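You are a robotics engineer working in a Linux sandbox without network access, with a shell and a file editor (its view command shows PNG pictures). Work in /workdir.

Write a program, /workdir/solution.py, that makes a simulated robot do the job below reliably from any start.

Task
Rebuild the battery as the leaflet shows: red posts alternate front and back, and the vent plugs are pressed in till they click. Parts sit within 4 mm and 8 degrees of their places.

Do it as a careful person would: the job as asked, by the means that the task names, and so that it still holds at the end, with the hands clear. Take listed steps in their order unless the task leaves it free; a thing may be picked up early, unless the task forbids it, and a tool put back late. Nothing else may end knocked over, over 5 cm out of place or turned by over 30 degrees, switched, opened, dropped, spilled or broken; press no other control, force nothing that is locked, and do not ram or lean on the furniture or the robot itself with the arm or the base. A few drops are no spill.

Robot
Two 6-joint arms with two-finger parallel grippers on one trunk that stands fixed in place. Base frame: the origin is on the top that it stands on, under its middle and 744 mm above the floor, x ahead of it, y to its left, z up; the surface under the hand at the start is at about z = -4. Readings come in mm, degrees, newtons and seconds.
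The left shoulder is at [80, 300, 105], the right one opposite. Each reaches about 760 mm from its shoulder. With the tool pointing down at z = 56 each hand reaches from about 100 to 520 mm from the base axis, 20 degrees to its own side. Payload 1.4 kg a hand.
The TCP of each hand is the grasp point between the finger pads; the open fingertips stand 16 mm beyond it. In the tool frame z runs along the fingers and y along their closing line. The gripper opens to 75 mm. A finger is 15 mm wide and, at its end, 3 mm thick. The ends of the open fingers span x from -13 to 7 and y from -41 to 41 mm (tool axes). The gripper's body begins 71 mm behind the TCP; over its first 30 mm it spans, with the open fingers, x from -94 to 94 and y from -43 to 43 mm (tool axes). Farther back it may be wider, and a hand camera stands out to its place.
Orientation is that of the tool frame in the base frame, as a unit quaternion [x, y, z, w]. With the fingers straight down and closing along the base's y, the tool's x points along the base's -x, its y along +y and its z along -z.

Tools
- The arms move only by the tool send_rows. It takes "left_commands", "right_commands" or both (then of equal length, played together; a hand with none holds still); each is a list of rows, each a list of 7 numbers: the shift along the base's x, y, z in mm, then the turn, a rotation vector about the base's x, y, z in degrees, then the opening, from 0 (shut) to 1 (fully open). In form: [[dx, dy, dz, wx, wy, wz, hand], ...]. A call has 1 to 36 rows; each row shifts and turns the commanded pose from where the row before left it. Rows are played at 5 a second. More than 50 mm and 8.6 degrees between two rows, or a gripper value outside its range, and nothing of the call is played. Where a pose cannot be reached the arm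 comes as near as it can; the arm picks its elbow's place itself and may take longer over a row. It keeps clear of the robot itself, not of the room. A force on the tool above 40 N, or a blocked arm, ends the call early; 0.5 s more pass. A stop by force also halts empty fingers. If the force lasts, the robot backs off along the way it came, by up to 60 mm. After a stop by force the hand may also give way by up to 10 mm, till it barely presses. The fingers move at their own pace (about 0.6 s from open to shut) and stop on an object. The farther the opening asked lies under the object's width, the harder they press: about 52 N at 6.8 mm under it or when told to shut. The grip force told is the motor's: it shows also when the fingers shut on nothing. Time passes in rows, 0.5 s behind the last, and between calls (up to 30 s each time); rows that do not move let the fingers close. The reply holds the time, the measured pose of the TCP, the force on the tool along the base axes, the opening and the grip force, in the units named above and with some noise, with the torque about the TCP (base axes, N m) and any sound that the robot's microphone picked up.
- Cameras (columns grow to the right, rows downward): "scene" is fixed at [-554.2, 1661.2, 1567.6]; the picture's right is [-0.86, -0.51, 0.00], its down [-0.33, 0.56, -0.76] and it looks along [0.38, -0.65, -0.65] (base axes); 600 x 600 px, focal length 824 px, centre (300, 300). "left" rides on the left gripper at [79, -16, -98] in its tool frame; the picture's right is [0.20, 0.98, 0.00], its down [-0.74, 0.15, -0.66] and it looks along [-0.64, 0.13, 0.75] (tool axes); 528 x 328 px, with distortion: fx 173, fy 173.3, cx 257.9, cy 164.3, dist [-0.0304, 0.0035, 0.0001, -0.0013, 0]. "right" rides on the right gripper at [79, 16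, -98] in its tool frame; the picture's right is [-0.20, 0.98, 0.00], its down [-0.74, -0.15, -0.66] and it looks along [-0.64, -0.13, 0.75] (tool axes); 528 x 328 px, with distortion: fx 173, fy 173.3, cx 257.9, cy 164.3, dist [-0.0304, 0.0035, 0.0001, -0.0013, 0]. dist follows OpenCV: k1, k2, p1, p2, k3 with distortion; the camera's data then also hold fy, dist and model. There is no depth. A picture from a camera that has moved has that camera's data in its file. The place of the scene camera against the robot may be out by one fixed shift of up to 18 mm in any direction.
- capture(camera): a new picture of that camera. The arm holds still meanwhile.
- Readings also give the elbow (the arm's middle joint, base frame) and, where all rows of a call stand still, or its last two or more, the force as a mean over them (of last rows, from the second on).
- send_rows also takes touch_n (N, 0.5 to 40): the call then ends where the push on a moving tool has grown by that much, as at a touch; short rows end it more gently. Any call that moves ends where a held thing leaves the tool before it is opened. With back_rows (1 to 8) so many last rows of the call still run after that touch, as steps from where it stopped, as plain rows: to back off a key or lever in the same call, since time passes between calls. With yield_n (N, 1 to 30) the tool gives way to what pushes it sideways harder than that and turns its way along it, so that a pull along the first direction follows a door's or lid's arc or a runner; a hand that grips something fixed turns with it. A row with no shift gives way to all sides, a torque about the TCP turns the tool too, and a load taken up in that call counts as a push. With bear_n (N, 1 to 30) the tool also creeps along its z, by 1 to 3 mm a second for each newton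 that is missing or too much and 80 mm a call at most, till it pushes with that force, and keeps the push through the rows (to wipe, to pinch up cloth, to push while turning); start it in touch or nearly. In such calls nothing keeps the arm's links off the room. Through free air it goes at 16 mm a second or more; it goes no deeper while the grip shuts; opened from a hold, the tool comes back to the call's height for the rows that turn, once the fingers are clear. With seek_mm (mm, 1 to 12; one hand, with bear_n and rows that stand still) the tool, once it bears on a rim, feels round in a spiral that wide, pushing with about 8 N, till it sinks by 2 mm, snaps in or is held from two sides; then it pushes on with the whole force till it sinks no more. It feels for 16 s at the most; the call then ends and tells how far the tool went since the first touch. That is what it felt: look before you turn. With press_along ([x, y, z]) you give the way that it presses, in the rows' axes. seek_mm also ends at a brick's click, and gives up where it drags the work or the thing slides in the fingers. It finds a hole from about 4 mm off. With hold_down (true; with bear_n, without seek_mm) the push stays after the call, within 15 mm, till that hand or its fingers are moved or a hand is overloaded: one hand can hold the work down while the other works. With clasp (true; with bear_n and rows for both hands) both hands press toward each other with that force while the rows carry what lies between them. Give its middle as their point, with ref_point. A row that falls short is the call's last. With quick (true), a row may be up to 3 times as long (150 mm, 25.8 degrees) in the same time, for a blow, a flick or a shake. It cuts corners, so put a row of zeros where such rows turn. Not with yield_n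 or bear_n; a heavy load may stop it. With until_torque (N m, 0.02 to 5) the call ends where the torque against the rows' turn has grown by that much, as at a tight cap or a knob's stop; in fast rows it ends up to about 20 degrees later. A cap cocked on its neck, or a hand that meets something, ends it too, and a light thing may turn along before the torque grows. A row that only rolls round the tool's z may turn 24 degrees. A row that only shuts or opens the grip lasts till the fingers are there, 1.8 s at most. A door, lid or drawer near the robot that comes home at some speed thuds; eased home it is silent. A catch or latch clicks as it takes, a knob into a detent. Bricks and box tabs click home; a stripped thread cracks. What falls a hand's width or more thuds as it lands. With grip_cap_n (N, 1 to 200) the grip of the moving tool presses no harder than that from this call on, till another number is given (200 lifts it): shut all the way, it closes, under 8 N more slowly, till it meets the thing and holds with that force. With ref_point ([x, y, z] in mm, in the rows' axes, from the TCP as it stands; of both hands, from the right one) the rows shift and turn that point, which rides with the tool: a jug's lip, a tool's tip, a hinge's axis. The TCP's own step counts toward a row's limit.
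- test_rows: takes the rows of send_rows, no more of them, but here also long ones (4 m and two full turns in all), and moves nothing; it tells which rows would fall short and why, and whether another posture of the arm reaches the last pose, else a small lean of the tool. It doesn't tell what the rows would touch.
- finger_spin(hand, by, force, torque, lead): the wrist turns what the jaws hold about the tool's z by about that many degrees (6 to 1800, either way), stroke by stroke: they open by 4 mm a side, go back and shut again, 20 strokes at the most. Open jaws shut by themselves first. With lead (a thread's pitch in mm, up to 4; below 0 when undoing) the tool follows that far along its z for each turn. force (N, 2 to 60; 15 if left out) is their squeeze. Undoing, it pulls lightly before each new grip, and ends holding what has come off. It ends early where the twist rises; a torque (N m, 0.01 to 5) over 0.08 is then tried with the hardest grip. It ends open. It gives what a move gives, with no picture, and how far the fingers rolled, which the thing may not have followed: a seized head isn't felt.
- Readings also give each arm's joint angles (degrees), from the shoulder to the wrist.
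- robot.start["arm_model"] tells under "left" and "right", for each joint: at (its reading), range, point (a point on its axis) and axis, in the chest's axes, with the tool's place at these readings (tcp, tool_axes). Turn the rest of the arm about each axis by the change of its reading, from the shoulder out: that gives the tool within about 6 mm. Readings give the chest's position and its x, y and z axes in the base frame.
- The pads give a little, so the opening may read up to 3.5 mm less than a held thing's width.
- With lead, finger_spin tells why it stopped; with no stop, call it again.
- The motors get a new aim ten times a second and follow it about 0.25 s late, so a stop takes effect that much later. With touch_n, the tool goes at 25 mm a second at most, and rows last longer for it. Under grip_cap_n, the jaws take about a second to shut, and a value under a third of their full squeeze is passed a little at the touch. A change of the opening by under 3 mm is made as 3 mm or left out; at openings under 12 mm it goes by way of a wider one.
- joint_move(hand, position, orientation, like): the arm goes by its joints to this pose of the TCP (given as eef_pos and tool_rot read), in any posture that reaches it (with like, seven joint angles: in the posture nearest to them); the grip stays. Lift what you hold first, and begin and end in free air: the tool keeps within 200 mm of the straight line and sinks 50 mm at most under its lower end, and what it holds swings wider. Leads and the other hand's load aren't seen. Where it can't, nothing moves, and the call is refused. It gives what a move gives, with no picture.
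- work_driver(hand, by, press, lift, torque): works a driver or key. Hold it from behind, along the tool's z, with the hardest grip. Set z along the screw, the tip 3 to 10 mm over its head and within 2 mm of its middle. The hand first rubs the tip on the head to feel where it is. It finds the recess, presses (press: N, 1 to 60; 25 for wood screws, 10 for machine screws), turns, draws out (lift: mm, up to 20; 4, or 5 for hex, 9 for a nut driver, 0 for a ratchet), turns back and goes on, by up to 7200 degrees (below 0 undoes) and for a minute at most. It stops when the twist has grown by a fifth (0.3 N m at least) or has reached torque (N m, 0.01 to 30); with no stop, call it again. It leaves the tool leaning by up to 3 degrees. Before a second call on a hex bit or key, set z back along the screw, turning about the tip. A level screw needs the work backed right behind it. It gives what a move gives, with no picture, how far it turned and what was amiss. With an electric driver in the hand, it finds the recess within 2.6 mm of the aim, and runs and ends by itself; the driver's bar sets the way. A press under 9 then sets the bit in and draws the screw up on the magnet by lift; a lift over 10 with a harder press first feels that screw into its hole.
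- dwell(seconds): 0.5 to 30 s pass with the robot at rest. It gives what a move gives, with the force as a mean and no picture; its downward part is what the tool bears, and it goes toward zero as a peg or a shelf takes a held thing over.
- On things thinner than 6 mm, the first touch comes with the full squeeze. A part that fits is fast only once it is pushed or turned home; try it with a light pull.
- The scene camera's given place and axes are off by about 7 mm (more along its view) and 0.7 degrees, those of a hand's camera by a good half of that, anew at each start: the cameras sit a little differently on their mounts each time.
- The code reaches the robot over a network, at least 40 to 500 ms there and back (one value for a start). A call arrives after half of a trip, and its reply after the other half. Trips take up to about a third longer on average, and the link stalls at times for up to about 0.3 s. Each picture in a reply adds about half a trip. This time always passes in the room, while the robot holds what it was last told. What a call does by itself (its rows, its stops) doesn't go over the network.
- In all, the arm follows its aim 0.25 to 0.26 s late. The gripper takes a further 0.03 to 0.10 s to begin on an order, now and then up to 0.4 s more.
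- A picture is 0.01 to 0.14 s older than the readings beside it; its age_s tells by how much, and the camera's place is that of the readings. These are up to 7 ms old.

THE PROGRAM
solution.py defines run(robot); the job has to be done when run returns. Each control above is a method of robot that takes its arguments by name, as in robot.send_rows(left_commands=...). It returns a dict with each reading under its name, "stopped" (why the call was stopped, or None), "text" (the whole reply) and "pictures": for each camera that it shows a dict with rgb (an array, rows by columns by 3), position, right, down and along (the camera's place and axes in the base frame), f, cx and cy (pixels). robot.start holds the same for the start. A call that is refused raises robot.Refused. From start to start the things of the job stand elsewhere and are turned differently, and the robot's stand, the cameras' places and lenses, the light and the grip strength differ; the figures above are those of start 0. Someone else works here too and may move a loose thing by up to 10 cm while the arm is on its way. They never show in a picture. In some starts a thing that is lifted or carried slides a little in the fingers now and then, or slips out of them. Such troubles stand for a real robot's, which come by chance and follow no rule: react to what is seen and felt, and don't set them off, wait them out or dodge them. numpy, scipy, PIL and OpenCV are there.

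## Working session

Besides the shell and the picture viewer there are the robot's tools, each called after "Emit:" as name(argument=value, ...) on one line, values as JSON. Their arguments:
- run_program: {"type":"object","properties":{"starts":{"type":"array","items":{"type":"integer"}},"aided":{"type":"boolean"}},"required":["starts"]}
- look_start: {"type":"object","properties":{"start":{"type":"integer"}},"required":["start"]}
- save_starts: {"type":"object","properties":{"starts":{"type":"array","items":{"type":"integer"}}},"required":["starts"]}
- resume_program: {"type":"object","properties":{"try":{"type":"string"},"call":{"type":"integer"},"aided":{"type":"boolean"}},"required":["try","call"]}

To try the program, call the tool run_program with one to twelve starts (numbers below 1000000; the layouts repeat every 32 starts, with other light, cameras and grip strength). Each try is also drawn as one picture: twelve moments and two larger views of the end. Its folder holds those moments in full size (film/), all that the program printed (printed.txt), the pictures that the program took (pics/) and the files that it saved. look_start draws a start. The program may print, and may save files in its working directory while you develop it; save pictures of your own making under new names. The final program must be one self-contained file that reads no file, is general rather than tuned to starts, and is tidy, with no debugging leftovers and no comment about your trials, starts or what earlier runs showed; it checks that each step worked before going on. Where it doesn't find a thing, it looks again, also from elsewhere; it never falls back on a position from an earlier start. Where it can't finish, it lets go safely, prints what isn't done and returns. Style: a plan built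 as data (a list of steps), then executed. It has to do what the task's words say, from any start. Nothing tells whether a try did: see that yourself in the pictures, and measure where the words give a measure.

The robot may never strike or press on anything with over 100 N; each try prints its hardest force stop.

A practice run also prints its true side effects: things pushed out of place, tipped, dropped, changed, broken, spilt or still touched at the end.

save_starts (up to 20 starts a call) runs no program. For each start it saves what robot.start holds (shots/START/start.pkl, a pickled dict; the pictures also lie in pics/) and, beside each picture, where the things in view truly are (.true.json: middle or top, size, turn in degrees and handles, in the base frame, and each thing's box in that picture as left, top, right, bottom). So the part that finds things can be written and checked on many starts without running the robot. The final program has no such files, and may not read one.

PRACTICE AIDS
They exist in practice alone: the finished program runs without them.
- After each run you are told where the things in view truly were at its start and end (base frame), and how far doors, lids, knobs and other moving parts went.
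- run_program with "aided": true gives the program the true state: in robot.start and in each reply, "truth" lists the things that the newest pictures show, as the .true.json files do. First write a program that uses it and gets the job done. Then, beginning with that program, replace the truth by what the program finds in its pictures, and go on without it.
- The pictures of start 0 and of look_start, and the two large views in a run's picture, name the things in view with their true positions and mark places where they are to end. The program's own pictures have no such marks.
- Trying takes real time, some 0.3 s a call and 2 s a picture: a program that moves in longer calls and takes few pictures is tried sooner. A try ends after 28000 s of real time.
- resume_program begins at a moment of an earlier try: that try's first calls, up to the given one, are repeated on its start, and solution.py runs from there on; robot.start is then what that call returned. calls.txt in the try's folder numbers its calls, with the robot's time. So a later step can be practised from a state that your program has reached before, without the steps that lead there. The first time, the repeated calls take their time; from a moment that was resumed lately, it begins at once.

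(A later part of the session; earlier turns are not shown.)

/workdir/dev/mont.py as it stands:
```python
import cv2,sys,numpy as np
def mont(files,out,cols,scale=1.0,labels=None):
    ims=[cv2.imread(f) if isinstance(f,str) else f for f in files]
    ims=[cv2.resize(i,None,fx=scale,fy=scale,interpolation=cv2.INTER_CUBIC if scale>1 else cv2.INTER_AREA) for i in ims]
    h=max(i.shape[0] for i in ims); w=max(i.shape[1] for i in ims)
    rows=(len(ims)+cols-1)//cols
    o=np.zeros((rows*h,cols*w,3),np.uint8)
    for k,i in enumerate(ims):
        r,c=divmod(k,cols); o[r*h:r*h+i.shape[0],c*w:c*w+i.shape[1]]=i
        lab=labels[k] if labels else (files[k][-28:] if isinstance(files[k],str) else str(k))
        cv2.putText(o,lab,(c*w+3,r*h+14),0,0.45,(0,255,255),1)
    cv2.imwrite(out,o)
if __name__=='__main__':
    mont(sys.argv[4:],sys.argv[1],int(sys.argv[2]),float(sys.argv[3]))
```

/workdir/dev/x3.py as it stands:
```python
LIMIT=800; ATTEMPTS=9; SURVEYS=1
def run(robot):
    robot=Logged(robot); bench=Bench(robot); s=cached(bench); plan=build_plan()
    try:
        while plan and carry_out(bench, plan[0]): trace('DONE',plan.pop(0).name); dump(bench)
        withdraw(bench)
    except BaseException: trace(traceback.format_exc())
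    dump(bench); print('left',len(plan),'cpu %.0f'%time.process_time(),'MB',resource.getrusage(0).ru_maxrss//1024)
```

```bash
cd /workdir/dev; cat dl.py; (python q7.py 0 1 2 3 4 5 6 7 8 9 10 11 12 13 14 15 > /tmp/a.txt 2>&1 &) ; timeout 560 python q7.py 16 17 18 19 20 21 22 23 24 25 26 27 28 29 30 31 > /tmp/b.txt 2>&1; cat /tmp/a.txt /tmp/b.txt
```

```text
import os; os.environ['OPENBLAS_NUM_THREADS']='1'
import glob,pickle,json,re,time,sys,os
for _f in sorted(glob.glob('/workdir/dev/src/*.py')): exec(compile(open(_f).read(),_f,'exec'))
from mont import mont
np.set_printoptions(precision=2,suppress=True,linewidth=220)
def startof(d):
    s=int(re.search(r'start(\d+)',d).group(1)); return pickle.load(open(f'/workdir/shots/{s}/start.pkl','rb'))
def loadp(d):
    st=startof(d); cal={h:Calibration(h,st) for h in SIDE}; out=[]
    for f in sorted(glob.glob(d+'/pics/*.png'),key=lambda f:int(f.split('/')[-1].split('_')[0])):
        h=f[:-4].split('_')[-1]
        if h=='scene': continue
        p=json.load(open(f[:-3]+'json')); p['rgb']=cv2.imread(f)[...,::-1].copy()
        v=View(h,p,cal[h],0.); v.file=f; out.append(v)
    return out,cal
def truth(d):
    s=int(re.search(r'start(\d+)',d).group(1))%32; return json.load(open(f'/workdir/shots/{s}/pics/000_scene.true.json'))['things']
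def loadc(d):
    vs,cal=loadp(d); Ps,err,P=pickle.load(open(d+'/cal.pkl','rb'))
    for h in SIDE: cal[h].errors=err[h]
    for v in vs: v.pose=cal[v.hand].true_tool(v.joints)@cal[v.hand].mount
    for v,p in zip(vs,Ps): v.pose=p
    return vs,cal
def crop(rgb,x0,y0,x1,y1,s,gamma=1.0,grid=10,pts=None):
    im=cv2.resize((255*(rgb[y0:y1,x0:x1,::-1]/255.)**gamma).astype(np.uint8),None,fx=s,fy=s,interpolation=cv2.INTER_CUBIC)
    if grid:
        for x in range(-(-x0//grid)*grid,x1,grid):
            X=int((x-x0+.5)*s); cv2.putText(im,str(x),(X-10,10),0,.35,(0,255,255))
            for y in range(-(-y0//grid)*grid,y1,grid):
                Y=int((y-y0+.5)*s); cv2.circle(im,(X,Y),1,(0,255,255),-1)
                if x-x0<grid: cv2.putText(im,str(y),(0,Y+4),0,.35,(0,255,255))
    if pts is not None:
        for p in pts: cv2.circle(im,(int((p[0]-x0+.5)*s*4-2),int((p[1]-y0+.5)*s*4-2)),4,(255,0,255),-1,cv2.LINE_AA,2)
    return im
def tri(obs):
    A=np.zeros((3,3));b=np.zeros(3)
    for o,r in obs: P=np.eye(3)-np.outer(r,r);A+=P;b+=P@o
    X=np.linalg.solve(A,b); return X,np.array([norm(np.cross(X-o,r)) for o,r in obs])
def overlay(v,things,size=330,focus=None,pad=12,g=.7):
    pts=[]
    for t in things:
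        P=apply(t.pose,t.shape.outline(apply(inv(t.pose),[v.pose[:3,3]])[0])[0]); pts.append(v.project(P[in_sight(v,P,things)]))
    if focus is False: return crop(v.rgb,0,0,528,328,size/528,g,0,np.vstack(pts+[np.zeros((0,2))]))
    f=v.project(apply(things[0].pose,things[0].shape.skin[:,:3])); c=(f.min(0)+f.max(0))/2; r=min(160,int((f.max(0)-f.min(0)).max()/2+pad))
    x0=int(np.clip(c[0]-r,0,528-2*r));y0=int(np.clip(c[1]-r,0,328-2*r))
    return crop(v.rgb,x0,y0,x0+2*r,y0+2*r,size/(2*r),g,0,np.vstack(pts))
def readlog(d):
    f=open(d+'/log.pkl','rb'); out=[]
    while True:
        try: out.append(pickle.load(f))
        except Exception: return out
def told(h,r): return pose(Rotation.from_quat(r[h+'_tool_rot']).as_matrix(),r[h+'_eef_pos'])
def jr(h,r):
    j,s=r[h+'_joint angles'],SIDE[h]; return np.array([-s*j[0],j[1],j[3],j[4],s*(j[5]-90),s*j[6]])
def loadrun(d,most=9999):
    L=readlog(d); st=L[0][2]; cal={h:Calibration(h,st) for h in SIDE}; out=[]; last=dict(st)
    fs=sorted(glob.glob(d+'/pics/*.png'),key=lambda f:int(f.split('/')[-1].split('_')[0])); fs=[f for f in fs if '/000_' not in f]
    for n,kw,r in L[1:]:
        if n!='capture': last.update(r); continue
        if len(out)>=most: break
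        h=kw['camera']; f=fs.pop(0); assert h in f
        p=dict(r['pictures'][h]); p['rgb']=cv2.imread(f)[...,::-1].copy()
        v=View(h,p,cal[h],0.); v.opening=last[h+'_grip_width']; v.file=f; v.all={k:inverse(k,told(k,last)) for k in SIDE}
        if v.light is None: v.light=[o for o in out if o.hand==h][-1].light
        out.append(v)
    return out,cal
def masks(vs,cal):
    for v in vs: mask_robot(v,v.pose@inv(cal[v.hand].mount),v.opening,np.vstack([cal[h].links(v.all[h]) for h in SIDE]))
SHAPES={'lead plate pack':PACK,'battery lid':LID,'lead link':LINK,'vent plug':PLUG,'plus terminal cover':COVER}
NAME={PACK:'pack',LID:'lid',LINK:'link',PLUG:'plug',COVER:'cover',CASE:'case'}
def alltruth(d):
    out={}
    for t in truth(d)+[t for n,kw,r in readlog(d)[:98] for t in r.get('truth',[])]:
        if t['name'] in SHAPES: out[tuple(np.round(np.array(t['centre'])/1))]=t
    res=[]
    for t in out.values():
        if not any(norm(np.subtract(t['centre'],o['centre']))<3 for o in res): res.append(t)
    return res
def ds(d):
    """calibrated survey of a run"""
    if isinstance(d,int): d=DS[d]
    vs,cal=loadrun(d,64)
    if not os.path.exists(d+'/cal.pkl'):
        masks(vs,cal); t0=time.time(); calibrate(vs,cal); masks(vs,cal); dt=time.time()-t0; A=[];B=[]
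        tr=alltruth(d); z0=min(t['foot_top_z'][0] for t in tr if t['tilt']==0)
        for t in tr:
            if t['tilt']>0: continue
            T=pose(turn(2,t['yaw']+180),np.add(t['centre'],[0,0,-z0])); w=near(vs,T[:3,3],12)
            f=fit(Thing(SHAPES[t['name']],T),w,[14,8,2,1,1,3]); f=fit(f,w,[3,3,3,1,1,3])
            if f.score>.6: A.append(f.place);B.append(T[:3,3])
        A=np.array(A);B=np.array(B); a,b=(A-A.mean(0))*[1,1,0],(B-B.mean(0))*[1,1,0]; R=turn(2,np.degrees(np.arctan2(np.cross(a,b)[:,2].sum(),(a*b).sum()))); G=pose(R,(B.mean(0)-R@A.mean(0))*[1,1,0])
        print(d,'%.0fs'%dt,len(adjust.debug[1]),len(tr),len(A),'rms',np.sqrt(((apply(G,A)-B)**2).mean(0)),'G',difference(G,np.eye(4))[[0,1,5]],'zero',cal['left'].errors[9:12].round(1),cal['right'].errors[9:12].round(1),flush=True)
        pickle.dump(([v.pose for v in vs],{h:cal[h].errors for h in SIDE},shift(z=z0)@G),open(d+'/cal.pkl','wb'))
    Ps,err,G=pickle.load(open(d+'/cal.pkl','rb'))
    for h in SIDE: cal[h].errors=err[h]
    for v,p in zip(vs,Ps): v.pose=p
    masks(vs,cal)
    return vs,cal,G
def near(vs,p,n):
    ok=[v for v in vs if in_sight(v,np.array([p]),[])[0]]
    return sorted(ok,key=lambda v:norm(v.pose[:3,3]-p))[:n]
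DS={s:f'/workdir/runs/011_start{s}' for s in (0,1,3,5,7,11,13,17,19,20,22,31)}; DS[16]='/workdir/runs/009_start16'
BYNAME={v:k for k,v in NAME.items()}
def things_of(s): return [Thing(BYNAME[n],p,sc) for n,p,sc in pickle.load(open(DS[s]+'/things.pkl','rb'))]
def ortho(vs,z=6,area=((-60,-700),(720,800)),cell=1.6,things=()):
    area=np.array(area,float); x,y=np.meshgrid(np.arange(area[1,0],area[0,0],-cell),np.arange(area[1,1],area[0,1],-cell),indexing='ij'); P=np.stack([x,y,0*x+z],-1).astype(np.float32)
    acc=np.zeros(P.shape,np.float32); W=np.zeros(x.shape,np.float32)
    for v in vs:
        px=v.project(P).astype(np.float32); w=cv2.remap(v.clear,px,None,0)*(250/norm(P-v.pose[:3,3]))**14
        acc+=cv2.remap(v.rgb,px,None,1)*w[...,None]; W+=w
    im=np.ascontiguousarray((255*(acc/(W[...,None]+1e-30)/255)**.8).astype(np.uint8)[...,::-1])
    for t in things:
        p=((area[1]-t.place[:2])/cell)[::-1].astype(int); cv2.circle(im,tuple(p.tolist()),int(min(t.shape.radius,40)/cell)+3,(255,0,255),1)
    return im
def snaps(d):
    f=open(d+'/snaps.pkl','rb'); out=[]
    while True:
        try: tag,n,P,fo,c,di,cl,th=pickle.load(f)
        except EOFError: return out
        out.append((tag,n,P,[Thing(BYNAME[a],b,s) for a,b,s in th]))
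def trace(*a): pass
def snap(*a): pass
def miss(t): return ''
== 0 . . . pa(0)r23:49>50/9+pa(0)l23:10>9/4 . pa(0)l23:45>44/16 li(6)r17:37>40/14 . . . . . . . . . . pl(180)r17:30>35/4+pl(90)l17:29>59/15 .
== 16 . . . . pa(0)r23:45>45/16 pa(0)l23:0>0/1+pa(0)r23:10>10/5 . . . . . li(0)r16:15>0/16 . . . . . . .
== 17 . . . pa(0)l23:29>29/5+pa(0)l23:10>9/4 . pa(0)l23:60>59/23+pa(0)l23:10>9/5 . . . . . none . . . . . . .
Traceback (most recent call last):
  File "/workdir/dev/q7.py", line 5, in <module>
    Ps,err,G=pickle.load(open(DS[s]+'/cal.pkl','rb')); r=FR(DS[s]); arms=[Arm(r,h) for h in SIDE]
                              ~~^^^
KeyError: 18
```

```bash
cd /workdir/dev; cat /tmp/a.txt | cut -c1-400; (python q7.py 3 5 7 11 13 > /tmp/a.txt 2>&1 &) ; timeout 560 python q7.py 1 19 20 22 31 > /tmp/b.txt 2>&1; sleep 15; cat /tmp/a.txt /tmp/b.txt
```

```text
== 0 . . . pa(0)r23:49>50/9+pa(0)l23:10>9/4 . pa(0)l23:45>44/16 li(6)r17:37>40/14 . . . . . . . . . . pl(180)r17:30>35/4+pl(90)l17:29>59/15 .
== 1 . . . . pa(0)l23:0>0/1+pa(0)l23:10>9/4 pa(74)l9:48>50/22+pa(0)l23:45>44/16 . . . . . li(12)l16:21>29/13 . . . . . . .
Traceback (most recent call last):
  File "/workdir/dev/q7.py", line 5, in <module>
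    Ps,err,G=pickle.load(open(DS[s]+'/cal.pkl','rb')); r=FR(DS[s]); arms=[Arm(r,h) for h in SIDE]
                              ~~^^^
KeyError: 2
== 3 . . . . . pa(91)l9:19>0/15+pa(0)l59:0>0/6+pa(0)l23:10>10/5 . . . . . . . . . . . . .
== 5 . . . . pa(0)l23:20>19/2+pa(0)l23:10>10/5 pa(89)l59:30>25/13+pa(0)l23:10>10/5 . . . . . . . . . . . pl(90)l17:45>45/12 co(89)r17:30>60/18
== 7 . . . . . pa(80)r59:29>25/14+pa(0)r23:10>10/5 . . . . . li(0)r16:21>15/40 . . . . . pl(151)r17:17>35/17+pl(90)r17:45>44/17 .
== 11 . . . . pa(0)l9:45>45/21+pa(0)l23:10>9/4 pa(71)l9:51>50/22+pa(0)l23:39>39/12 li(6)l17:37>39/15 . . . . . . . . . . . .
== 13 . . . . pa(0)l59:49>50/14+pa(0)l23:10>9/4 pa(90)l59:9>25/28+pa(0)l23:10>9/4 . . . . . li(0)l16:14>0/16 . . . . . . .
== 1 . . . . pa(0)l23:0>0/1+pa(0)l23:10>9/4 pa(74)l9:48>50/22+pa(0)l23:45>44/16 . . . . . li(12)l16:21>29/13 . . . . . . .
== 19 . . . . pa(0)l23:59>59/13+pa(0)l23:10>9/4 pa(80)l59:49>49/23+pa(0)l23:39>40/7+pa(0)l23:10>9/4 . . . . . none . . . . . . .
== 20 . . . . pa(0)l23:40>40/10+pa(0)l23:10>9/4 pa(0)l23:40>40/7+pa(0)l23:10>9/4 . . . . li(0)l16:14>0/15 li(90)l45:30>35/6+li(0)l45:10>9/4 . . . . . . .
== 22 . . . pa(0)l23:29>30/14 pa(90)l59:10>25/14+pa(0)r23:20>20/6 pa(0)l9:44>45/15+pa(0)r23:10>10/4 . . . . . li(0)r16:19>19/14 . . . . . pl(179)r17:44>19/11+pl(90)r17:37>52/14 .
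== 31 . . . . . pa(69)l59:11>25/11+pa(0)l23:10>10/1+pa(0)l23:10>9/5 . . . . . . . . . . . pl(88)l17:16>14/4+pl(90)r17:45>44/15 .
```

```bash
cd /workdir/dev; cat src/*.py harness.py x3.py > ../solution.py; python -c "
import ast;ast.parse(open('/workdir/solution.py').read())"
```

```text
(no output)
```

Emit:
run_program(starts=[0,5,7,22], aided=true)

```text
start 0: the program ran to its end; ended at 1131 s after 565 calls; force stops 0; side effects: none; picture: runs/018_start0/film.png
truly, at the start (base frame, mm): lead plate pack middle [338.0, 575.0, 51.0], turned 81.0 degrees; lead plate pack middle [449.0, 280.0, 51.0], turned -58.0 degrees; lead plate pack middle [607.0, 466.0, 51.0], turned 49.0 degrees; lead plate pack middle [385.0, 508.0, 59.0], turned -93.0 degrees; lead plate pack middle [381.0, 446.0, 59.0], turned -93.0 degrees; battery lid middle [429.0, -180.0, 18.0], turned 149.0 degrees; lead link middle [399.0, 44.0, 8.0], turned 176.0 degrees; lead link middle [414.0, 135.0, 2.0], turned 100.0 degrees; lead link middle [96.0, 16.0, 2.0], turned 57.0 degrees; plus terminal cover middle [164.0, 99.0, 7.0], turned -153.0 degrees; vent plug middle [314.0, -52.0, 15.0], turned 85.0 degrees; vent plug middle [310.0, -92.0, 15.0], turned 85.0 degrees; vent plug middle [307.0, -132.0, 15.0], turned 85.0 degrees; vent plug middle [288.0, -231.0, 5.0], turned 175.0 degrees; blue plug middle [381.0, -328.0, 2.0], turned -95.0 degrees; blue plug middle [377.0, -370.0, 2.0], turned -95.0 degrees
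truly, at the end (base frame, mm): lead plate pack middle [312.0, 252.0, 57.0], turned 85.0 degrees; lead plate pack middle [314.0, 281.0, 57.0], turned -95.0 degrees; lead plate pack middle [301.0, 138.0, 57.0], turned 85.0 degrees; lead plate pack middle [302.0, 167.0, 57.0], turned -95.0 degrees; lead plate pack middle [309.0, 223.0, 57.0], turned -94.0 degrees; lead plate pack middle [306.0, 194.0, 57.0], turned 85.0 degrees; battery lid middle [306.0, 210.0, 94.0], turned -95.0 degrees; lead link middle [332.0, 208.0, 102.0], turned 85.0 degrees; lead link middle [285.0, 241.0, 102.0], turned -96.0 degrees; lead link middle [326.0, 149.0, 102.0], turned -95.0 degrees; lead link middle [338.0, 265.0, 102.0], turned 85.0 degrees; lead link middle [279.0, 183.0, 102.0], turned 86.0 degrees; plus terminal cover middle [288.0, 283.0, 107.0], turned -68.0 degrees; vent plug middle [303.0, 167.0, 108.0], turned 63.0 degrees; vent plug middle [313.0, 282.0, 108.0], turned 34.0 degrees; vent plug middle [310.0, 253.0, 108.0], turned 169.0 degrees
plate pack of cell 6: the fingers don't get round it
plate pack of cell 6: the fingers don't get round it
vent plug of cell 1: it doesn't sit right in the fingers
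left 0 cpu 37 MB 200

start 5: the program ran to its end; ended at 676 s after 304 calls; force stops 0; side effects: none; picture: runs/018_start5/film.png
truly, at the start (base frame, mm): lead plate pack middle [477.0, 402.0, 47.0], turned -21.0 degrees; lead plate pack middle [307.0, 228.0, 47.0], turned 107.0 degrees; lead plate pack middle [395.0, 178.0, 47.0], turned 110.0 degrees; lead plate pack middle [426.0, 290.0, 4.0], turned 9.0 degrees; lead plate pack middle [100.0, 47.0, 47.0], turned -78.0 degrees; lead plate pack middle [228.0, 336.0, 55.0], turned -175.0 degrees; battery lid middle [456.0, -170.0, 18.0], turned -79.0 degrees; lead link middle [183.0, -79.0, -2.0], turned 134.0 degrees; lead link middle [386.0, 87.0, -2.0], turned 110.0 degrees; lead link middle [192.0, -242.0, -2.0], turned -105.0 degrees; lead link middle [354.0, -332.0, 2.0], turned 102.0 degrees; lead link middle [260.0, -47.0, -2.0], turned -162.0 degrees; plus terminal cover middle [304.0, -353.0, 1.0], turned -179.0 degrees; vent plug middle [299.0, -80.0, 7.0], turned -82.0 degrees; vent plug middle [352.0, -129.0, 11.0], turned 101.0 degrees; vent plug middle [360.0, -169.0, 11.0], turned 101.0 degrees
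truly, at the end (base frame, mm): lead plate pack middle [277.0, 95.0, 53.0], turned -79.0 degrees; lead plate pack middle [272.0, 123.0, 53.0], turned 101.0 degrees; lead plate pack middle [282.0, 65.0, 53.0], turned 101.0 degrees; lead plate pack middle [414.0, 299.0, 4.0], turned 11.0 degrees; lead plate pack middle [287.0, 38.0, 53.0], turned -79.0 degrees; lead plate pack middle [267.0, 153.0, 53.0], turned -79.0 degrees; battery lid middle [456.0, -170.0, 18.0], turned -79.0 degrees; lead link middle [183.0, -79.0, -2.0], turned 134.0 degrees; lead link middle [386.0, 87.0, -2.0], turned 110.0 degrees; lead link middle [192.0, -242.0, -2.0], turned -105.0 degrees; lead link middle [354.0, -332.0, 2.0], turned 102.0 degrees; lead link middle [260.0, -47.0, -2.0], turned -162.0 degrees; plus terminal cover middle [304.0, -353.0, 1.0], turned -179.0 degrees; vent plug middle [299.0, -80.0, 7.0], turned -82.0 degrees; vent plug middle [352.0, -129.0, 11.0], turned 101.0 degrees; vent plug middle [360.0, -169.0, 11.0], turned 101.0 degrees
plate pack of cell 6: it is not where it was
plate pack of cell 6: it is not where it was
plate pack of cell 6: it is not where it was
plate pack of cell 6: it is not where it was
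left 14 cpu 30 MB 201

start 7: the program ran to its end; ended at 708 s after 321 calls; force stops 0; side effects: none; picture: runs/018_start7/film.png
truly, at the start (base frame, mm): lead plate pack middle [73.0, -136.0, 52.0], turned -99.0 degrees; lead plate pack middle [478.0, -48.0, 18.0], turned 178.0 degrees; lead plate pack middle [404.0, -135.0, 52.0], turned 97.0 degrees; lead plate pack middle [314.0, 63.0, 60.0], turned -41.0 degrees; lead plate pack middle [407.0, 19.0, 60.0], turned 92.0 degrees; lead plate pack middle [383.0, -320.0, 52.0], turned -171.0 degrees; battery lid middle [457.0, -576.0, 21.0], turned 0.0 degrees; lead link middle [126.0, -251.0, 3.0], turned 105.0 degrees; lead link middle [405.0, -229.0, 3.0], turned 158.0 degrees; lead link middle [277.0, -481.0, 9.0], turned 92.0 degrees; lead link middle [141.0, -402.0, 3.0], turned 99.0 degrees; lead link middle [510.0, -494.0, 3.0], turned -155.0 degrees; plus terminal cover middle [379.0, -654.0, 14.0], turned -162.0 degrees; vent plug middle [292.0, -361.0, 10.0], turned -48.0 degrees; vent plug middle [310.0, -468.0, 16.0], turned 91.0 degrees; vent plug middle [310.0, -508.0, 16.0], turned 91.0 degrees
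truly, at the end (base frame, mm): lead plate pack middle [277.0, -233.0, 58.0], turned -89.0 degrees; lead plate pack middle [466.0, -67.0, 9.0], turned -4.0 degrees; lead plate pack middle [275.0, -205.0, 58.0], turned 92.0 degrees; lead plate pack middle [278.0, -291.0, 58.0], turned -89.0 degrees; lead plate pack middle [277.0, -262.0, 58.0], turned 92.0 degrees; lead plate pack middle [275.0, -176.0, 58.0], turned -88.0 degrees; battery lid middle [457.0, -576.0, 21.0], turned 0.0 degrees; lead link middle [126.0, -251.0, 3.0], turned 105.0 degrees; lead link middle [405.0, -229.0, 3.0], turned 158.0 degrees; lead link middle [277.0, -481.0, 9.0], turned 92.0 degrees; lead link middle [141.0, -402.0, 3.0], turned 99.0 degrees; lead link middle [510.0, -494.0, 3.0], turned -155.0 degrees; plus terminal cover middle [379.0, -654.0, 14.0], turned -162.0 degrees; vent plug middle [310.0, -468.0, 16.0], turned 91.0 degrees; vent plug middle [310.0, -508.0, 16.0], turned 91.0 degrees; vent plug middle [311.0, -548.0, 16.0], turned 91.0 degrees
plate pack of cell 6: the fingers did not close on it
plate pack of cell 6: the fingers don't get round it
plate pack of cell 6: it is not where it was
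plate pack of cell 6: it is not where it was
plate pack of cell 6: it is not where it was
left 14 cpu 21 MB 204

start 22: the program ran to its end; ended at 939 s after 455 calls; force stops 0; side effects: none; picture: runs/018_start22/film.png
truly, at the start (base frame, mm): lead plate pack middle [602.0, 149.0, 52.0], turned 9.0 degrees; lead plate pack middle [354.0, 7.0, 9.0], turned -74.0 degrees; lead plate pack middle [409.0, -203.0, 52.0], turned -50.0 degrees; lead plate pack middle [203.0, 35.0, 52.0], turned -81.0 degrees; lead plate pack middle [428.0, -137.0, 52.0], turned -97.0 degrees; lead plate pack middle [131.0, 142.0, 52.0], turned 137.0 degrees; battery lid middle [429.0, -506.0, 20.0], turned 1.0 degrees; lead link middle [74.0, -551.0, 3.0], turned -164.0 degrees; lead link middle [152.0, -84.0, 3.0], turned -161.0 degrees; lead link middle [155.0, -173.0, 3.0], turned 62.0 degrees; lead link middle [441.0, -339.0, 9.0], turned -101.0 degrees; lead link middle [58.0, -172.0, 3.0], turned -171.0 degrees; plus terminal cover middle [339.0, -338.0, 14.0], turned -2.0 degrees; vent plug middle [298.0, -243.0, 8.0], turned -16.0 degrees; vent plug middle [299.0, -349.0, 16.0], turned 84.0 degrees; vent plug middle [295.0, -389.0, 16.0], turned 84.0 degrees
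truly, at the end (base frame, mm): lead plate pack middle [287.0, -172.0, 58.0], turned -95.0 degrees; lead plate pack middle [350.0, 2.0, 13.0], turned -114.0 degrees; lead plate pack middle [290.0, -141.0, 58.0], turned 85.0 degrees; lead plate pack middle [298.0, -55.0, 58.0], turned -96.0 degrees; lead plate pack middle [292.0, -113.0, 58.0], turned -96.0 degrees; lead plate pack middle [296.0, -84.0, 58.0], turned 85.0 degrees; battery lid middle [429.0, -506.0, 20.0], turned 1.0 degrees; lead link middle [74.0, -551.0, 3.0], turned -164.0 degrees; lead link middle [152.0, -84.0, 3.0], turned -161.0 degrees; lead link middle [155.0, -173.0, 3.0], turned 62.0 degrees; lead link middle [441.0, -339.0, 9.0], turned -101.0 degrees; lead link middle [58.0, -172.0, 3.0], turned -171.0 degrees; plus terminal cover middle [339.0, -338.0, 14.0], turned -2.0 degrees; vent plug middle [299.0, -349.0, 16.0], turned 84.0 degrees; vent plug middle [295.0, -389.0, 16.0], turned 84.0 degrees; vent plug middle [291.0, -428.0, 16.0], turned 84.0 degrees
plate pack of cell 5: the fingers did not close on it
plate pack of cell 6: the fingers did not close on it
plate pack of cell 6: it is not where it was
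plate pack of cell 6: the fingers did not close on it
plate pack of cell 6: it is not where it was
plate pack of cell 6: the fingers did not close on it
plate pack of cell 6: the fingers did not close on it
plate pack of cell 6: the fingers did not close on it
left 14 cpu 28 MB 203
```

```bash
cd /workdir/runs; for s in 5 7 22; do echo "#### $s"; n=$(grep -n "DONE plate pack of cell 5" 018_start$s/trace.txt | cut -d: -f1); tail -n +$n 018_start$s/trace.txt | grep -v "settle\|recheck link\|recheck plug" | cut -c1-200 | head -60; done
```

```text
#### 5
109/22 t223 DONE plate pack of cell 5
109/22 t223 == plate pack of cell 6 left [423.7 289.3  11.7] w59 tilt 30>25 12.59 posts part 89>0
111/23 t227  look 0.74 [-0.8  1.5 -0.7 -0.1 -0.0  0.7] T[ 0.6 -1.7  1.0] t90/89
113/23 t233  at grasp [ 0.7  0.2  4.0  0.2 -0.4  0.1]
114/23 t235  at grasp [-0.5 -1.4  0.4 -0.0  0.1 -0.1]
115/23 t237  width 58.70 [-0.5 -0.9  0.5 -0.1  0.1  0.1] 20.20
117/23 t245  tipped [ 2.7  0.0  8.4  0.0 95.0  0.0] [12.2  1.0  3.5  0.6 -2.5 -0.2] 58.90 T[ 1.5  0.9 -1.2] t24/0
119/23 t248 == plate pack of cell 6 left [387.0 284.3  56.2] w23 tilt 10>9 4.98 SEAT part 0>0
121/24 t253  look 0.09 [-1.7  6.8 -0.4  0.2  0.1  5.7] T[ 29.2  -0.0 -43.8] t90/0
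121/24 t253 MISHAP it is not where it was
152/38 t311   recheck pack [387.0 284.3  56.2] 0.10
152/38 t311   in seat? 0.05 [-0.3 -0.1  2.3 -2.5 -0.2  2.2]
152/38 t311   found pack [414.5 291.1  13.2] 91.27 0.67 T[ 0.0  0.0 -1.2] t90/91
152/38 t311 == plate pack of cell 6 left [414.5 291.1  13.2] w59 tilt 30>25 11.96 posts part 89>0
156/39 t332  look 0.70 [-0.8  0.5 -2.2  0.1 -0.5 -0.1] T[ 0.8 -0.5  0.9] t90/89
160/39 t342  at grasp [-0.4  0.3  2.2  0.2 -0.4  0.2]
161/39 t345  at grasp [ 0.6 -0.4  0.8  0.1 -0.1 -0.1]
162/39 t346  width 58.70 [ 0.6  0.3  0.7  0.1 -0.1 -0.0] 20.90
164/39 t355  tipped [ 2.7  0.0  8.4  0.0 95.0  0.0] [14.4  2.7  5.9  1.0 -3.2 -0.3] 58.90 T[ 5.4  2.4 -0.7] t22/0
166/39 t358 == plate pack of cell 6 left [378.1 283.8  57.7] w23 tilt 10>9 4.98 SEAT part 0>0
168/40 t362  look 0.13 [-9.3  7.2 -0.6  0.9 -0.2  0.8] 
168/40 t362 MISHAP it is not where it was
198/54 t417   recheck pack [378.1 283.8  57.7] 0.09
198/54 t417   in seat? 0.06 [ 0.4  0.4  3.6 -1.9 -1.6  1.6]
198/54 t417   found pack [413.3 293.8  13.6] 90.41 0.67 T[ 0.3  1.3 -1.6] t90/90
198/54 t417 == plate pack of cell 6 left [413.3 293.8  13.6] w59 tilt 30>24 11.92 posts part 89>0
202/55 t438  look 0.69 [-0.6  0.8 -2.6  0.3 -0.5 -0.2] T[0.9 0.5 1.0] t90/89
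205/55 t446  at grasp [-1.0  1.0  2.0  0.1  0.1 -0.1]
206/55 t448  at grasp [-0.6 -0.3  0.7  0.1 -0.2  0.1]
207/55 t450  width 58.70 [-0.5 -0.3  0.6 -0.0 -0.0  0.1] 20.70
209/55 t458  tipped [ 2.7  0.0  8.4  0.0 95.0  0.0] [13.1  3.4  4.7  1.3 -3.1  0.1] 58.90 T[ 4.6  3.1 -0.1] t21/0
211/55 t461 == plate pack of cell 6 left [377.0 286.0  58.1] w23 tilt 9>9 4.98 SEAT part 0>0
213/56 t466  look 0.11 [-8.8  6.6  0.0  0.2 -0.7  0.4] 
213/56 t466 MISHAP it is not where it was
244/70 t523   recheck pack [377.0 286.0  58.1] 0.10
244/70 t523   in seat? 0.05 [-0.7 -0.0  2.1 -1.3 -0.6 -2.1]
244/70 t523   found pack [412.2 291.4  13.6] 90.82 0.67 T[ 0.3  0.7 -1.6] t90/90
244/70 t523 == plate pack of cell 6 left [412.2 291.4  13.6] w59 tilt 19>25 11.42 posts part 90>0
248/71 t544  look 0.74 [-0.5  0.8 -2.3  0.3 -0.6 -0.5] T[ 0.8 -0.0  0.7] t90/89
251/71 t552  at grasp [ 0.3  0.3  1.8  0.2 -0.2  0.0]
252/71 t554  at grasp [-0.1 -0.7  0.5  0.2  0.0 -0.3]
253/71 t556  width 58.90 [-0.3 -0.1  0.1  0.1 -0.1 -0.1] 20.80
255/71 t564  tipped [ 3.1  0.0  7.5  0.0 85.0  0.0] [11.5  2.0  4.1  0.7 -2.3 -0.3] 58.90 T[ 4.0  2.0 -0.1] t18/0
257/71 t567 == plate pack of cell 6 left [375.5 286.2  58.1] w23 tilt 10>9 4.98 SEAT part 0>0
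259/72 t572  look 0.12 [-6.4  7.0 -0.6  0.9 -0.0 -0.7] 
259/72 t572 MISHAP it is not where it was
290/86 t629   recheck pack [375.5 286.2  58.1] 0.10
290/86 t629   in seat? 0.06 [ 0.6 -0.0 -3.1  0.7  1.2 -0.5]
290/86 t629   found pack [414.5 293.2  13.4] 90.89 0.68 T[ 0.0  0.9 -1.4] t90/90
290/86 t629 == plate pack of cell 6 left [414.5 293.2  13.4] w59 tilt 30>25 11.94 posts part 89>0
294/87 t649  look 0.72 [-0.3  0.5 -2.4  0.1 -0.4 -0.5] T[0.3 0.4 1.0] t90/89
297/87 t657  at grasp [-2.1  0.7  0.9  0.1  0.3  0.1]
298/87 t659  at grasp [-0.6  0.5  0.7 -0.2  0.0 -0.0]
299/87 t661  width 58.70 [-0.7  0.2  0.6  0.0  0.0  0.0] 21.10
301/87 t670  tipped [ 2.7  0.0  8.4  0.0 95.0  0.0] [12.6  2.8  4.3  1.0 -2.7 -0.3] 58.90 T[ 3.7  2.3 -0.9] t21/0
#### 7
94/20 t193 DONE plate pack of cell 5
94/20 t193 == plate pack of cell 6 right [477.4 -46.7  21.1] w59 tilt 29>25 14.19 posts part 80>0
96/21 t198  look 0.60 [-0.3  1.9  0.2  0.3 -1.1  0.2] T[ 0.3 -1.9 -0.3] t80/79
99/21 t206  at grasp [-0.1  0.8  2.6 -0.1 -0.2 -0.1]
100/21 t208  at grasp [-0.1  0.3  0.3  0.1 -0.0 -0.1]
101/21 t210  width 63.00 [-0.8 -0.8  0.2 -0.1  0.1 -0.2] 19.60
101/21 t210 MISHAP the fingers did not close on it
132/35 t267   recheck pack [477.1 -44.7  21.3] 0.66
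132/35 t267 == plate pack of cell 6 left [475.8 -45.1  22.0] w59 tilt 39>50 17.91 posts part 80>0
135/36 t284  look 0.68 [-0.2  0.4 -1.3 -0.4 -0.3  0.0] T[1.8 0.1 0.3] t80/79
139/36 t295  at grasp [ 1.4 -0.7  6.5 -0.5 -0.6  0.0]
140/36 t297  at grasp [ 1.1 -2.1  4.6 -0.4 -0.6 -0.2]
140/36 t297 MISHAP the fingers don't get round it
171/50 t355   recheck pack [475.6 -44.7  20.7] 0.63
171/50 t355 == plate pack of cell 6 right [475.8 -45.3  21.8] w59 tilt 39>25 23.79 posts part 80>0
174/51 t367  look 0.57 [ 2.0 -0.2 -1.2 -0.2 -0.2 -0.3] T[-0.4  0.9  0.5] t80/80
178/51 t378  at grasp [ 0.5  0.5  2.6  0.0 -0.2 -0.1]
179/51 t380  at grasp [-0.7  0.9 -0.1  0.2  0.0  0.2]
180/51 t382  width 58.70 [-0.4  0.3  0.1  0.1  0.0  0.0] 18.50
182/51 t390  tipped [ 4.0  0.0 12.7  0.0 95.0  0.0] [16.4 -0.8  2.3 -0.6 -3.3 -0.2] 58.40 T[ 3.7 -3.2 -0.2] t26/0
184/51 t393 == plate pack of cell 6 right [440.6 -44.4  57.2] w23 tilt 10>10 6.62 SEAT part 0>0
186/52 t398  look 0.05 [ 0.3 -2.3 -0.0 -0.6  0.1  0.2] T[ 31.4  -3.0 -40.2] t85/0
186/52 t398 MISHAP it is not where it was
217/66 t458   recheck pack [440.6 -44.4  57.2] 0.15
217/66 t458   in seat? 0.04 [-0.0  0.8  1.6 -2.3 -2.6 -3.6]
217/66 t458   found pack [471.2 -50.0  18.1] 84.92 0.62 T[ 1.1  0.3 -1.1] t85/84
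217/66 t458 == plate pack of cell 6 right [471.2 -50.0  18.1] w59 tilt 35>25 14.40 posts part 84>0
220/67 t472  look 0.58 [ 1.5 -0.2 -1.3  0.0 -0.2 -0.6] T[-0.3  0.4  0.1] t85/84
223/67 t480  at grasp [-0.2  1.1  2.2 -0.1  0.0 -0.1]
224/67 t482  at grasp [-0.6 -0.4  0.1 -0.2  0.1 -0.0]
225/67 t484  width 58.70 [-0.5 -0.0 -0.1 -0.0  0.2  0.2] 20.10
227/67 t492  tipped [ 4.0  0.0 12.7  0.0 95.0  0.0] [15.6 -2.4  3.4 -0.8 -3.1 -0.6] 58.70 T[ 4.5 -4.8  0.6] t26/0
229/67 t495 == plate pack of cell 6 right [434.8 -47.8  57.4] w23 tilt 10>10 4.11 SEAT part 0>0
231/68 t500  look 0.08 [-8.6 -1.6 -0.4  0.9 -0.1 -4.6] 
231/68 t500 MISHAP it is not where it was
262/82 t560   recheck pack [434.8 -47.8  57.4] 0.13
262/82 t560   in seat? 0.14 [ 2.6 -0.5 -2.2  4.2 11.9 -2.3]
262/82 t560   found pack [465.3 -56.7  13.5] 90.95 0.64 T[ 0.1  0.0 -1.5] t90/90
262/82 t560 == plate pack of cell 6 right [465.3 -56.7  13.5] w59 tilt 29>25 12.81 posts part 90>0
265/83 t574  look 0.65 [ 1.3  0.0 -1.7  0.2  0.2 -1.0] T[-1.3 -0.0  0.2] t90/90
269/83 t584  at grasp [ 0.8  1.2  4.3  0.3 -0.6 -0.1]
270/83 t586  at grasp [-0.3 -0.3  1.6  0.1 -0.0 -0.0]
271/83 t588  width 58.70 [-0.3 -0.2  1.6  0.2 -0.1  0.0] 20.80
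273/83 t597  tipped [ 2.7  0.0  8.4  0.0 95.0  0.0] [18.3 -1.4  4.4 -0.1 -3.7 -0.6] 58.40 T[ 6.1 -2.8 -1.0] t27/0
275/83 t600 == plate pack of cell 6 right [428.2 -54.8  58.0] w23 tilt 9>10 4.09 SEAT part 0>0
277/84 t605  look 0.08 [-3.9  2.5  0.1 -0.2  0.8 -6.0] 
277/84 t605 MISHAP it is not where it was
308/98 t665   recheck pack [428.2 -54.8  58.0] 0.12
308/98 t665   in seat? 0.04 [-0.5  0.4  0.5 -2.1 -2.4 -4.1]
308/98 t665   found pack [463.7 -61.4  13.0] 89.56 0.64 T[ 0.6 -0.3 -1.0] t90/89
308/98 t665 == plate pack of cell 6 right [463.7 -61.4  13.0] w59 tilt 39>25 14.44 posts part 90>0
311/99 t679  look 0.57 [ 2.3 -0.2 -1.4  0.0  0.7 -1.0] T[-1.6 -0.0  0.4] t90/90
314/99 t687  at grasp [ 0.9 -0.2  2.3 -0.1 -0.1 -0.3]
315/99 t689  at grasp [-0.0  0.9  1.0 -0.0  0.2  0.1]
316/99 t691  width 58.70 [-0.0  0.7  0.7  0.0  0.2  0.2] 20.70
318/99 t699  tipped [  2.1   0.0   9.3   0.0 105.0   0.0] [19.7 -2.4  3.2 -0.6 -3.6 -1.0] 58.10 T[ 5.7 -4.2 -1.5] t28/0
#### 22
177/39 t346 DONE plate pack of cell 5
177/39 t346 == plate pack of cell 6 left [347.9   7.3  12.8] w59 tilt 40>25 16.02 posts part 89>0
180/40 t357  look 0.71 [ 0.9 -0.4 -1.5  0.2 -0.1 -0.4] T[-0.6  1.5  0.7] t90/90
183/40 t364  at grasp [ 1.2  0.6  0.5 -0.2  0.0  0.0]
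184/40 t366  width 62.20 [ 0.8  0.8  0.2 -0.0  0.3  0.0] 16.60
184/40 t366 MISHAP the fingers did not close on it
215/54 t415   recheck pack [348.9   6.8  11.3] 0.69
215/54 t415 == plate pack of cell 6 left [348.5   7.4  12.9] w59 tilt 10>25 24.23 posts part 89>0
219/55 t431  look 0.79 [-0.6 -1.3 -0.9  0.3 -0.1 -0.2] T[ 1.4  2.3 -0.0] t90/90
222/55 t438  at grasp [-0.2  0.4  1.8 -0.1 -0.1  0.2]
223/55 t440  at grasp [-0.2  0.3  0.5 -0.1  0.2  0.1]
224/55 t442  width 61.30 [ 0.0 -0.7  1.3 -0.4  0.1  0.1] 16.40
226/55 t450  tipped [ -5.1   0.0   9.7   0.0 -75.0   0.0] [-3.4 -3.3 -0.7 -0.1  1.5 -0.1] 58.60 T[ 0.6 13.7 -2.4] t21/0
228/55 t452 == plate pack of cell 6 right [353.7  21.5  57.4] w23 tilt 10>9 7.97 SEAT part 0>0
232/56 t467  look 0.11 [-0.7  3.2  0.1 -1.0  3.0  2.1] T[-10.7 -22.5 -41.5] t86/3
232/56 t467 MISHAP it is not where it was
264/70 t516   recheck pack [353.7  21.5  57.4] 0.09
264/70 t516   in seat? 0.05 [-0.5 -0.2 -0.5  2.4 -0.6 -3.4]
264/70 t516   found pack [341.1   1.3  16.6] 87.38 0.71 T[ 1.2  1.0 -0.6] t86/87
264/70 t516 == plate pack of cell 6 left [341.1   1.3  16.6] w59 tilt 40>24 17.89 posts part 89>0
269/71 t539  look 0.72 [ 0.7 -0.9 -1.8 -3.7  1.3 -0.1] T[0.5 1.9 1.2] t86/86
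272/71 t546  at grasp [ 0.4 -1.3  3.3 -0.0 -0.4 -0.0]
273/71 t548  at grasp [-0.1 -0.0  0.6 -0.0 -0.1  0.0]
274/71 t550  width 63.00 [-0.0  0.4  0.6 -0.0 -0.0  0.2] 16.70
274/71 t550 MISHAP the fingers did not close on it
305/85 t599   recheck pack [341.8   0.4  14.8] 0.70
305/85 t599 == plate pack of cell 6 left [341.4   1.1  16.4] w59 tilt 9>25 22.64 posts part 90>0
310/86 t621  look 0.71 [ 1.5 -1.2  0.2 -2.1  0.2  0.2] T[-0.7  2.4 -0.6] t86/87
314/86 t635  at grasp [ 0.3  0.6  3.2 -0.4 -0.1  0.1]
315/86 t637  at grasp [-1.1  0.0  1.9 -0.2  0.1 -0.1]
316/86 t639  width 58.90 [-0.6  0.2  2.1 -0.3  0.2  0.0] 16.50
318/86 t647  tipped [ -5.1   0.0   9.7   0.0 -75.0   0.0] [-2.5  0.2 -4.2  0.8  1.4  0.2] 58.20 T[ 1.7 16.4 -4.9] t18/0
320/86 t650 == plate pack of cell 6 right [347.6  14.9  60.9] w23 tilt 10>9 7.16 SEAT part 0>0
324/87 t664  look 0.11 [ 1.1  5.4  0.3  0.2 -0.2  7.0] T[ -7.5 -18.0 -45.1] t86/0
324/87 t664 MISHAP it is not where it was
356/101 t718   recheck pack [347.6  14.9  60.9] 0.10
356/101 t718   in seat? 0.06 [-0.3  0.0  0.4  3.0 -0.8 -2.9]
356/101 t718   found pack [340.8   1.3  16.3] 87.22 0.70 T[ 0.4  1.0 -0.3] t86/87
356/101 t718 == plate pack of cell 6 left [340.8   1.3  16.3] w59 tilt 40>24 17.90 posts part 89>0
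361/102 t741  look 0.70 [ 1.2 -0.5 -1.3 -3.7  1.5 -0.2] T[-0.7  1.5  1.0] t86/85
364/102 t748  at grasp [ 0.0 -0.9  2.1 -0.2 -0.1 -0.1]
365/102 t750  at grasp [-0.2 -0.2  0.5 -0.2 -0.0  0.1]
366/102 t752  width 63.00 [-0.0  0.2  0.3 -0.0  0.1  0.1] 16.60
366/102 t752 MISHAP the fingers did not close on it
397/116 t801   recheck pack [342.0   0.8  15.0] 0.70
397/116 t801 == plate pack of cell 6 left [341.6   1.5  16.4] w59 tilt 9>25 20.53 posts part 90>0
402/117 t822  look 0.66 [ 1.8 -1.8  0.3 -2.7  0.6 -0.4] T[-1.1  2.6 -0.7] t86/87
407/117 t839  at grasp [ 0.7 -0.2  2.2 -0.3  0.1  0.1]
408/117 t841  at grasp [-0.3 -0.4 -0.2  0.1  0.1  0.1]
409/117 t843  width 63.00 [-0.4  0.7  0.0  0.1  0.3  0.2] 16.40
409/117 t843 MISHAP the fingers did not close on it
440/131 t890   recheck pack [343.3  -0.3  16.7] 0.69
440/131 t890 == plate pack of cell 6 left [342.8   1.5  16.0] w59 tilt 9>25 26.63 posts part 90>0
445/132 t911  look 0.68 [ 1.5 -1.7 -0.1 -0.7  0.8 -0.7] T[-1.1  2.5  0.1] t86/89
450/132 t928  at grasp [ 0.3  0.3  2.7 -0.3 -0.0  0.1]
451/132 t929  at grasp [-0.4  0.0 -0.6  0.0  0.1  0.2]
452/132 t931  width 62.90 [-1.5 -0.1 -0.6  0.1  0.1  0.1] 16.60
452/132 t931 MISHAP the fingers did not close on it
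```

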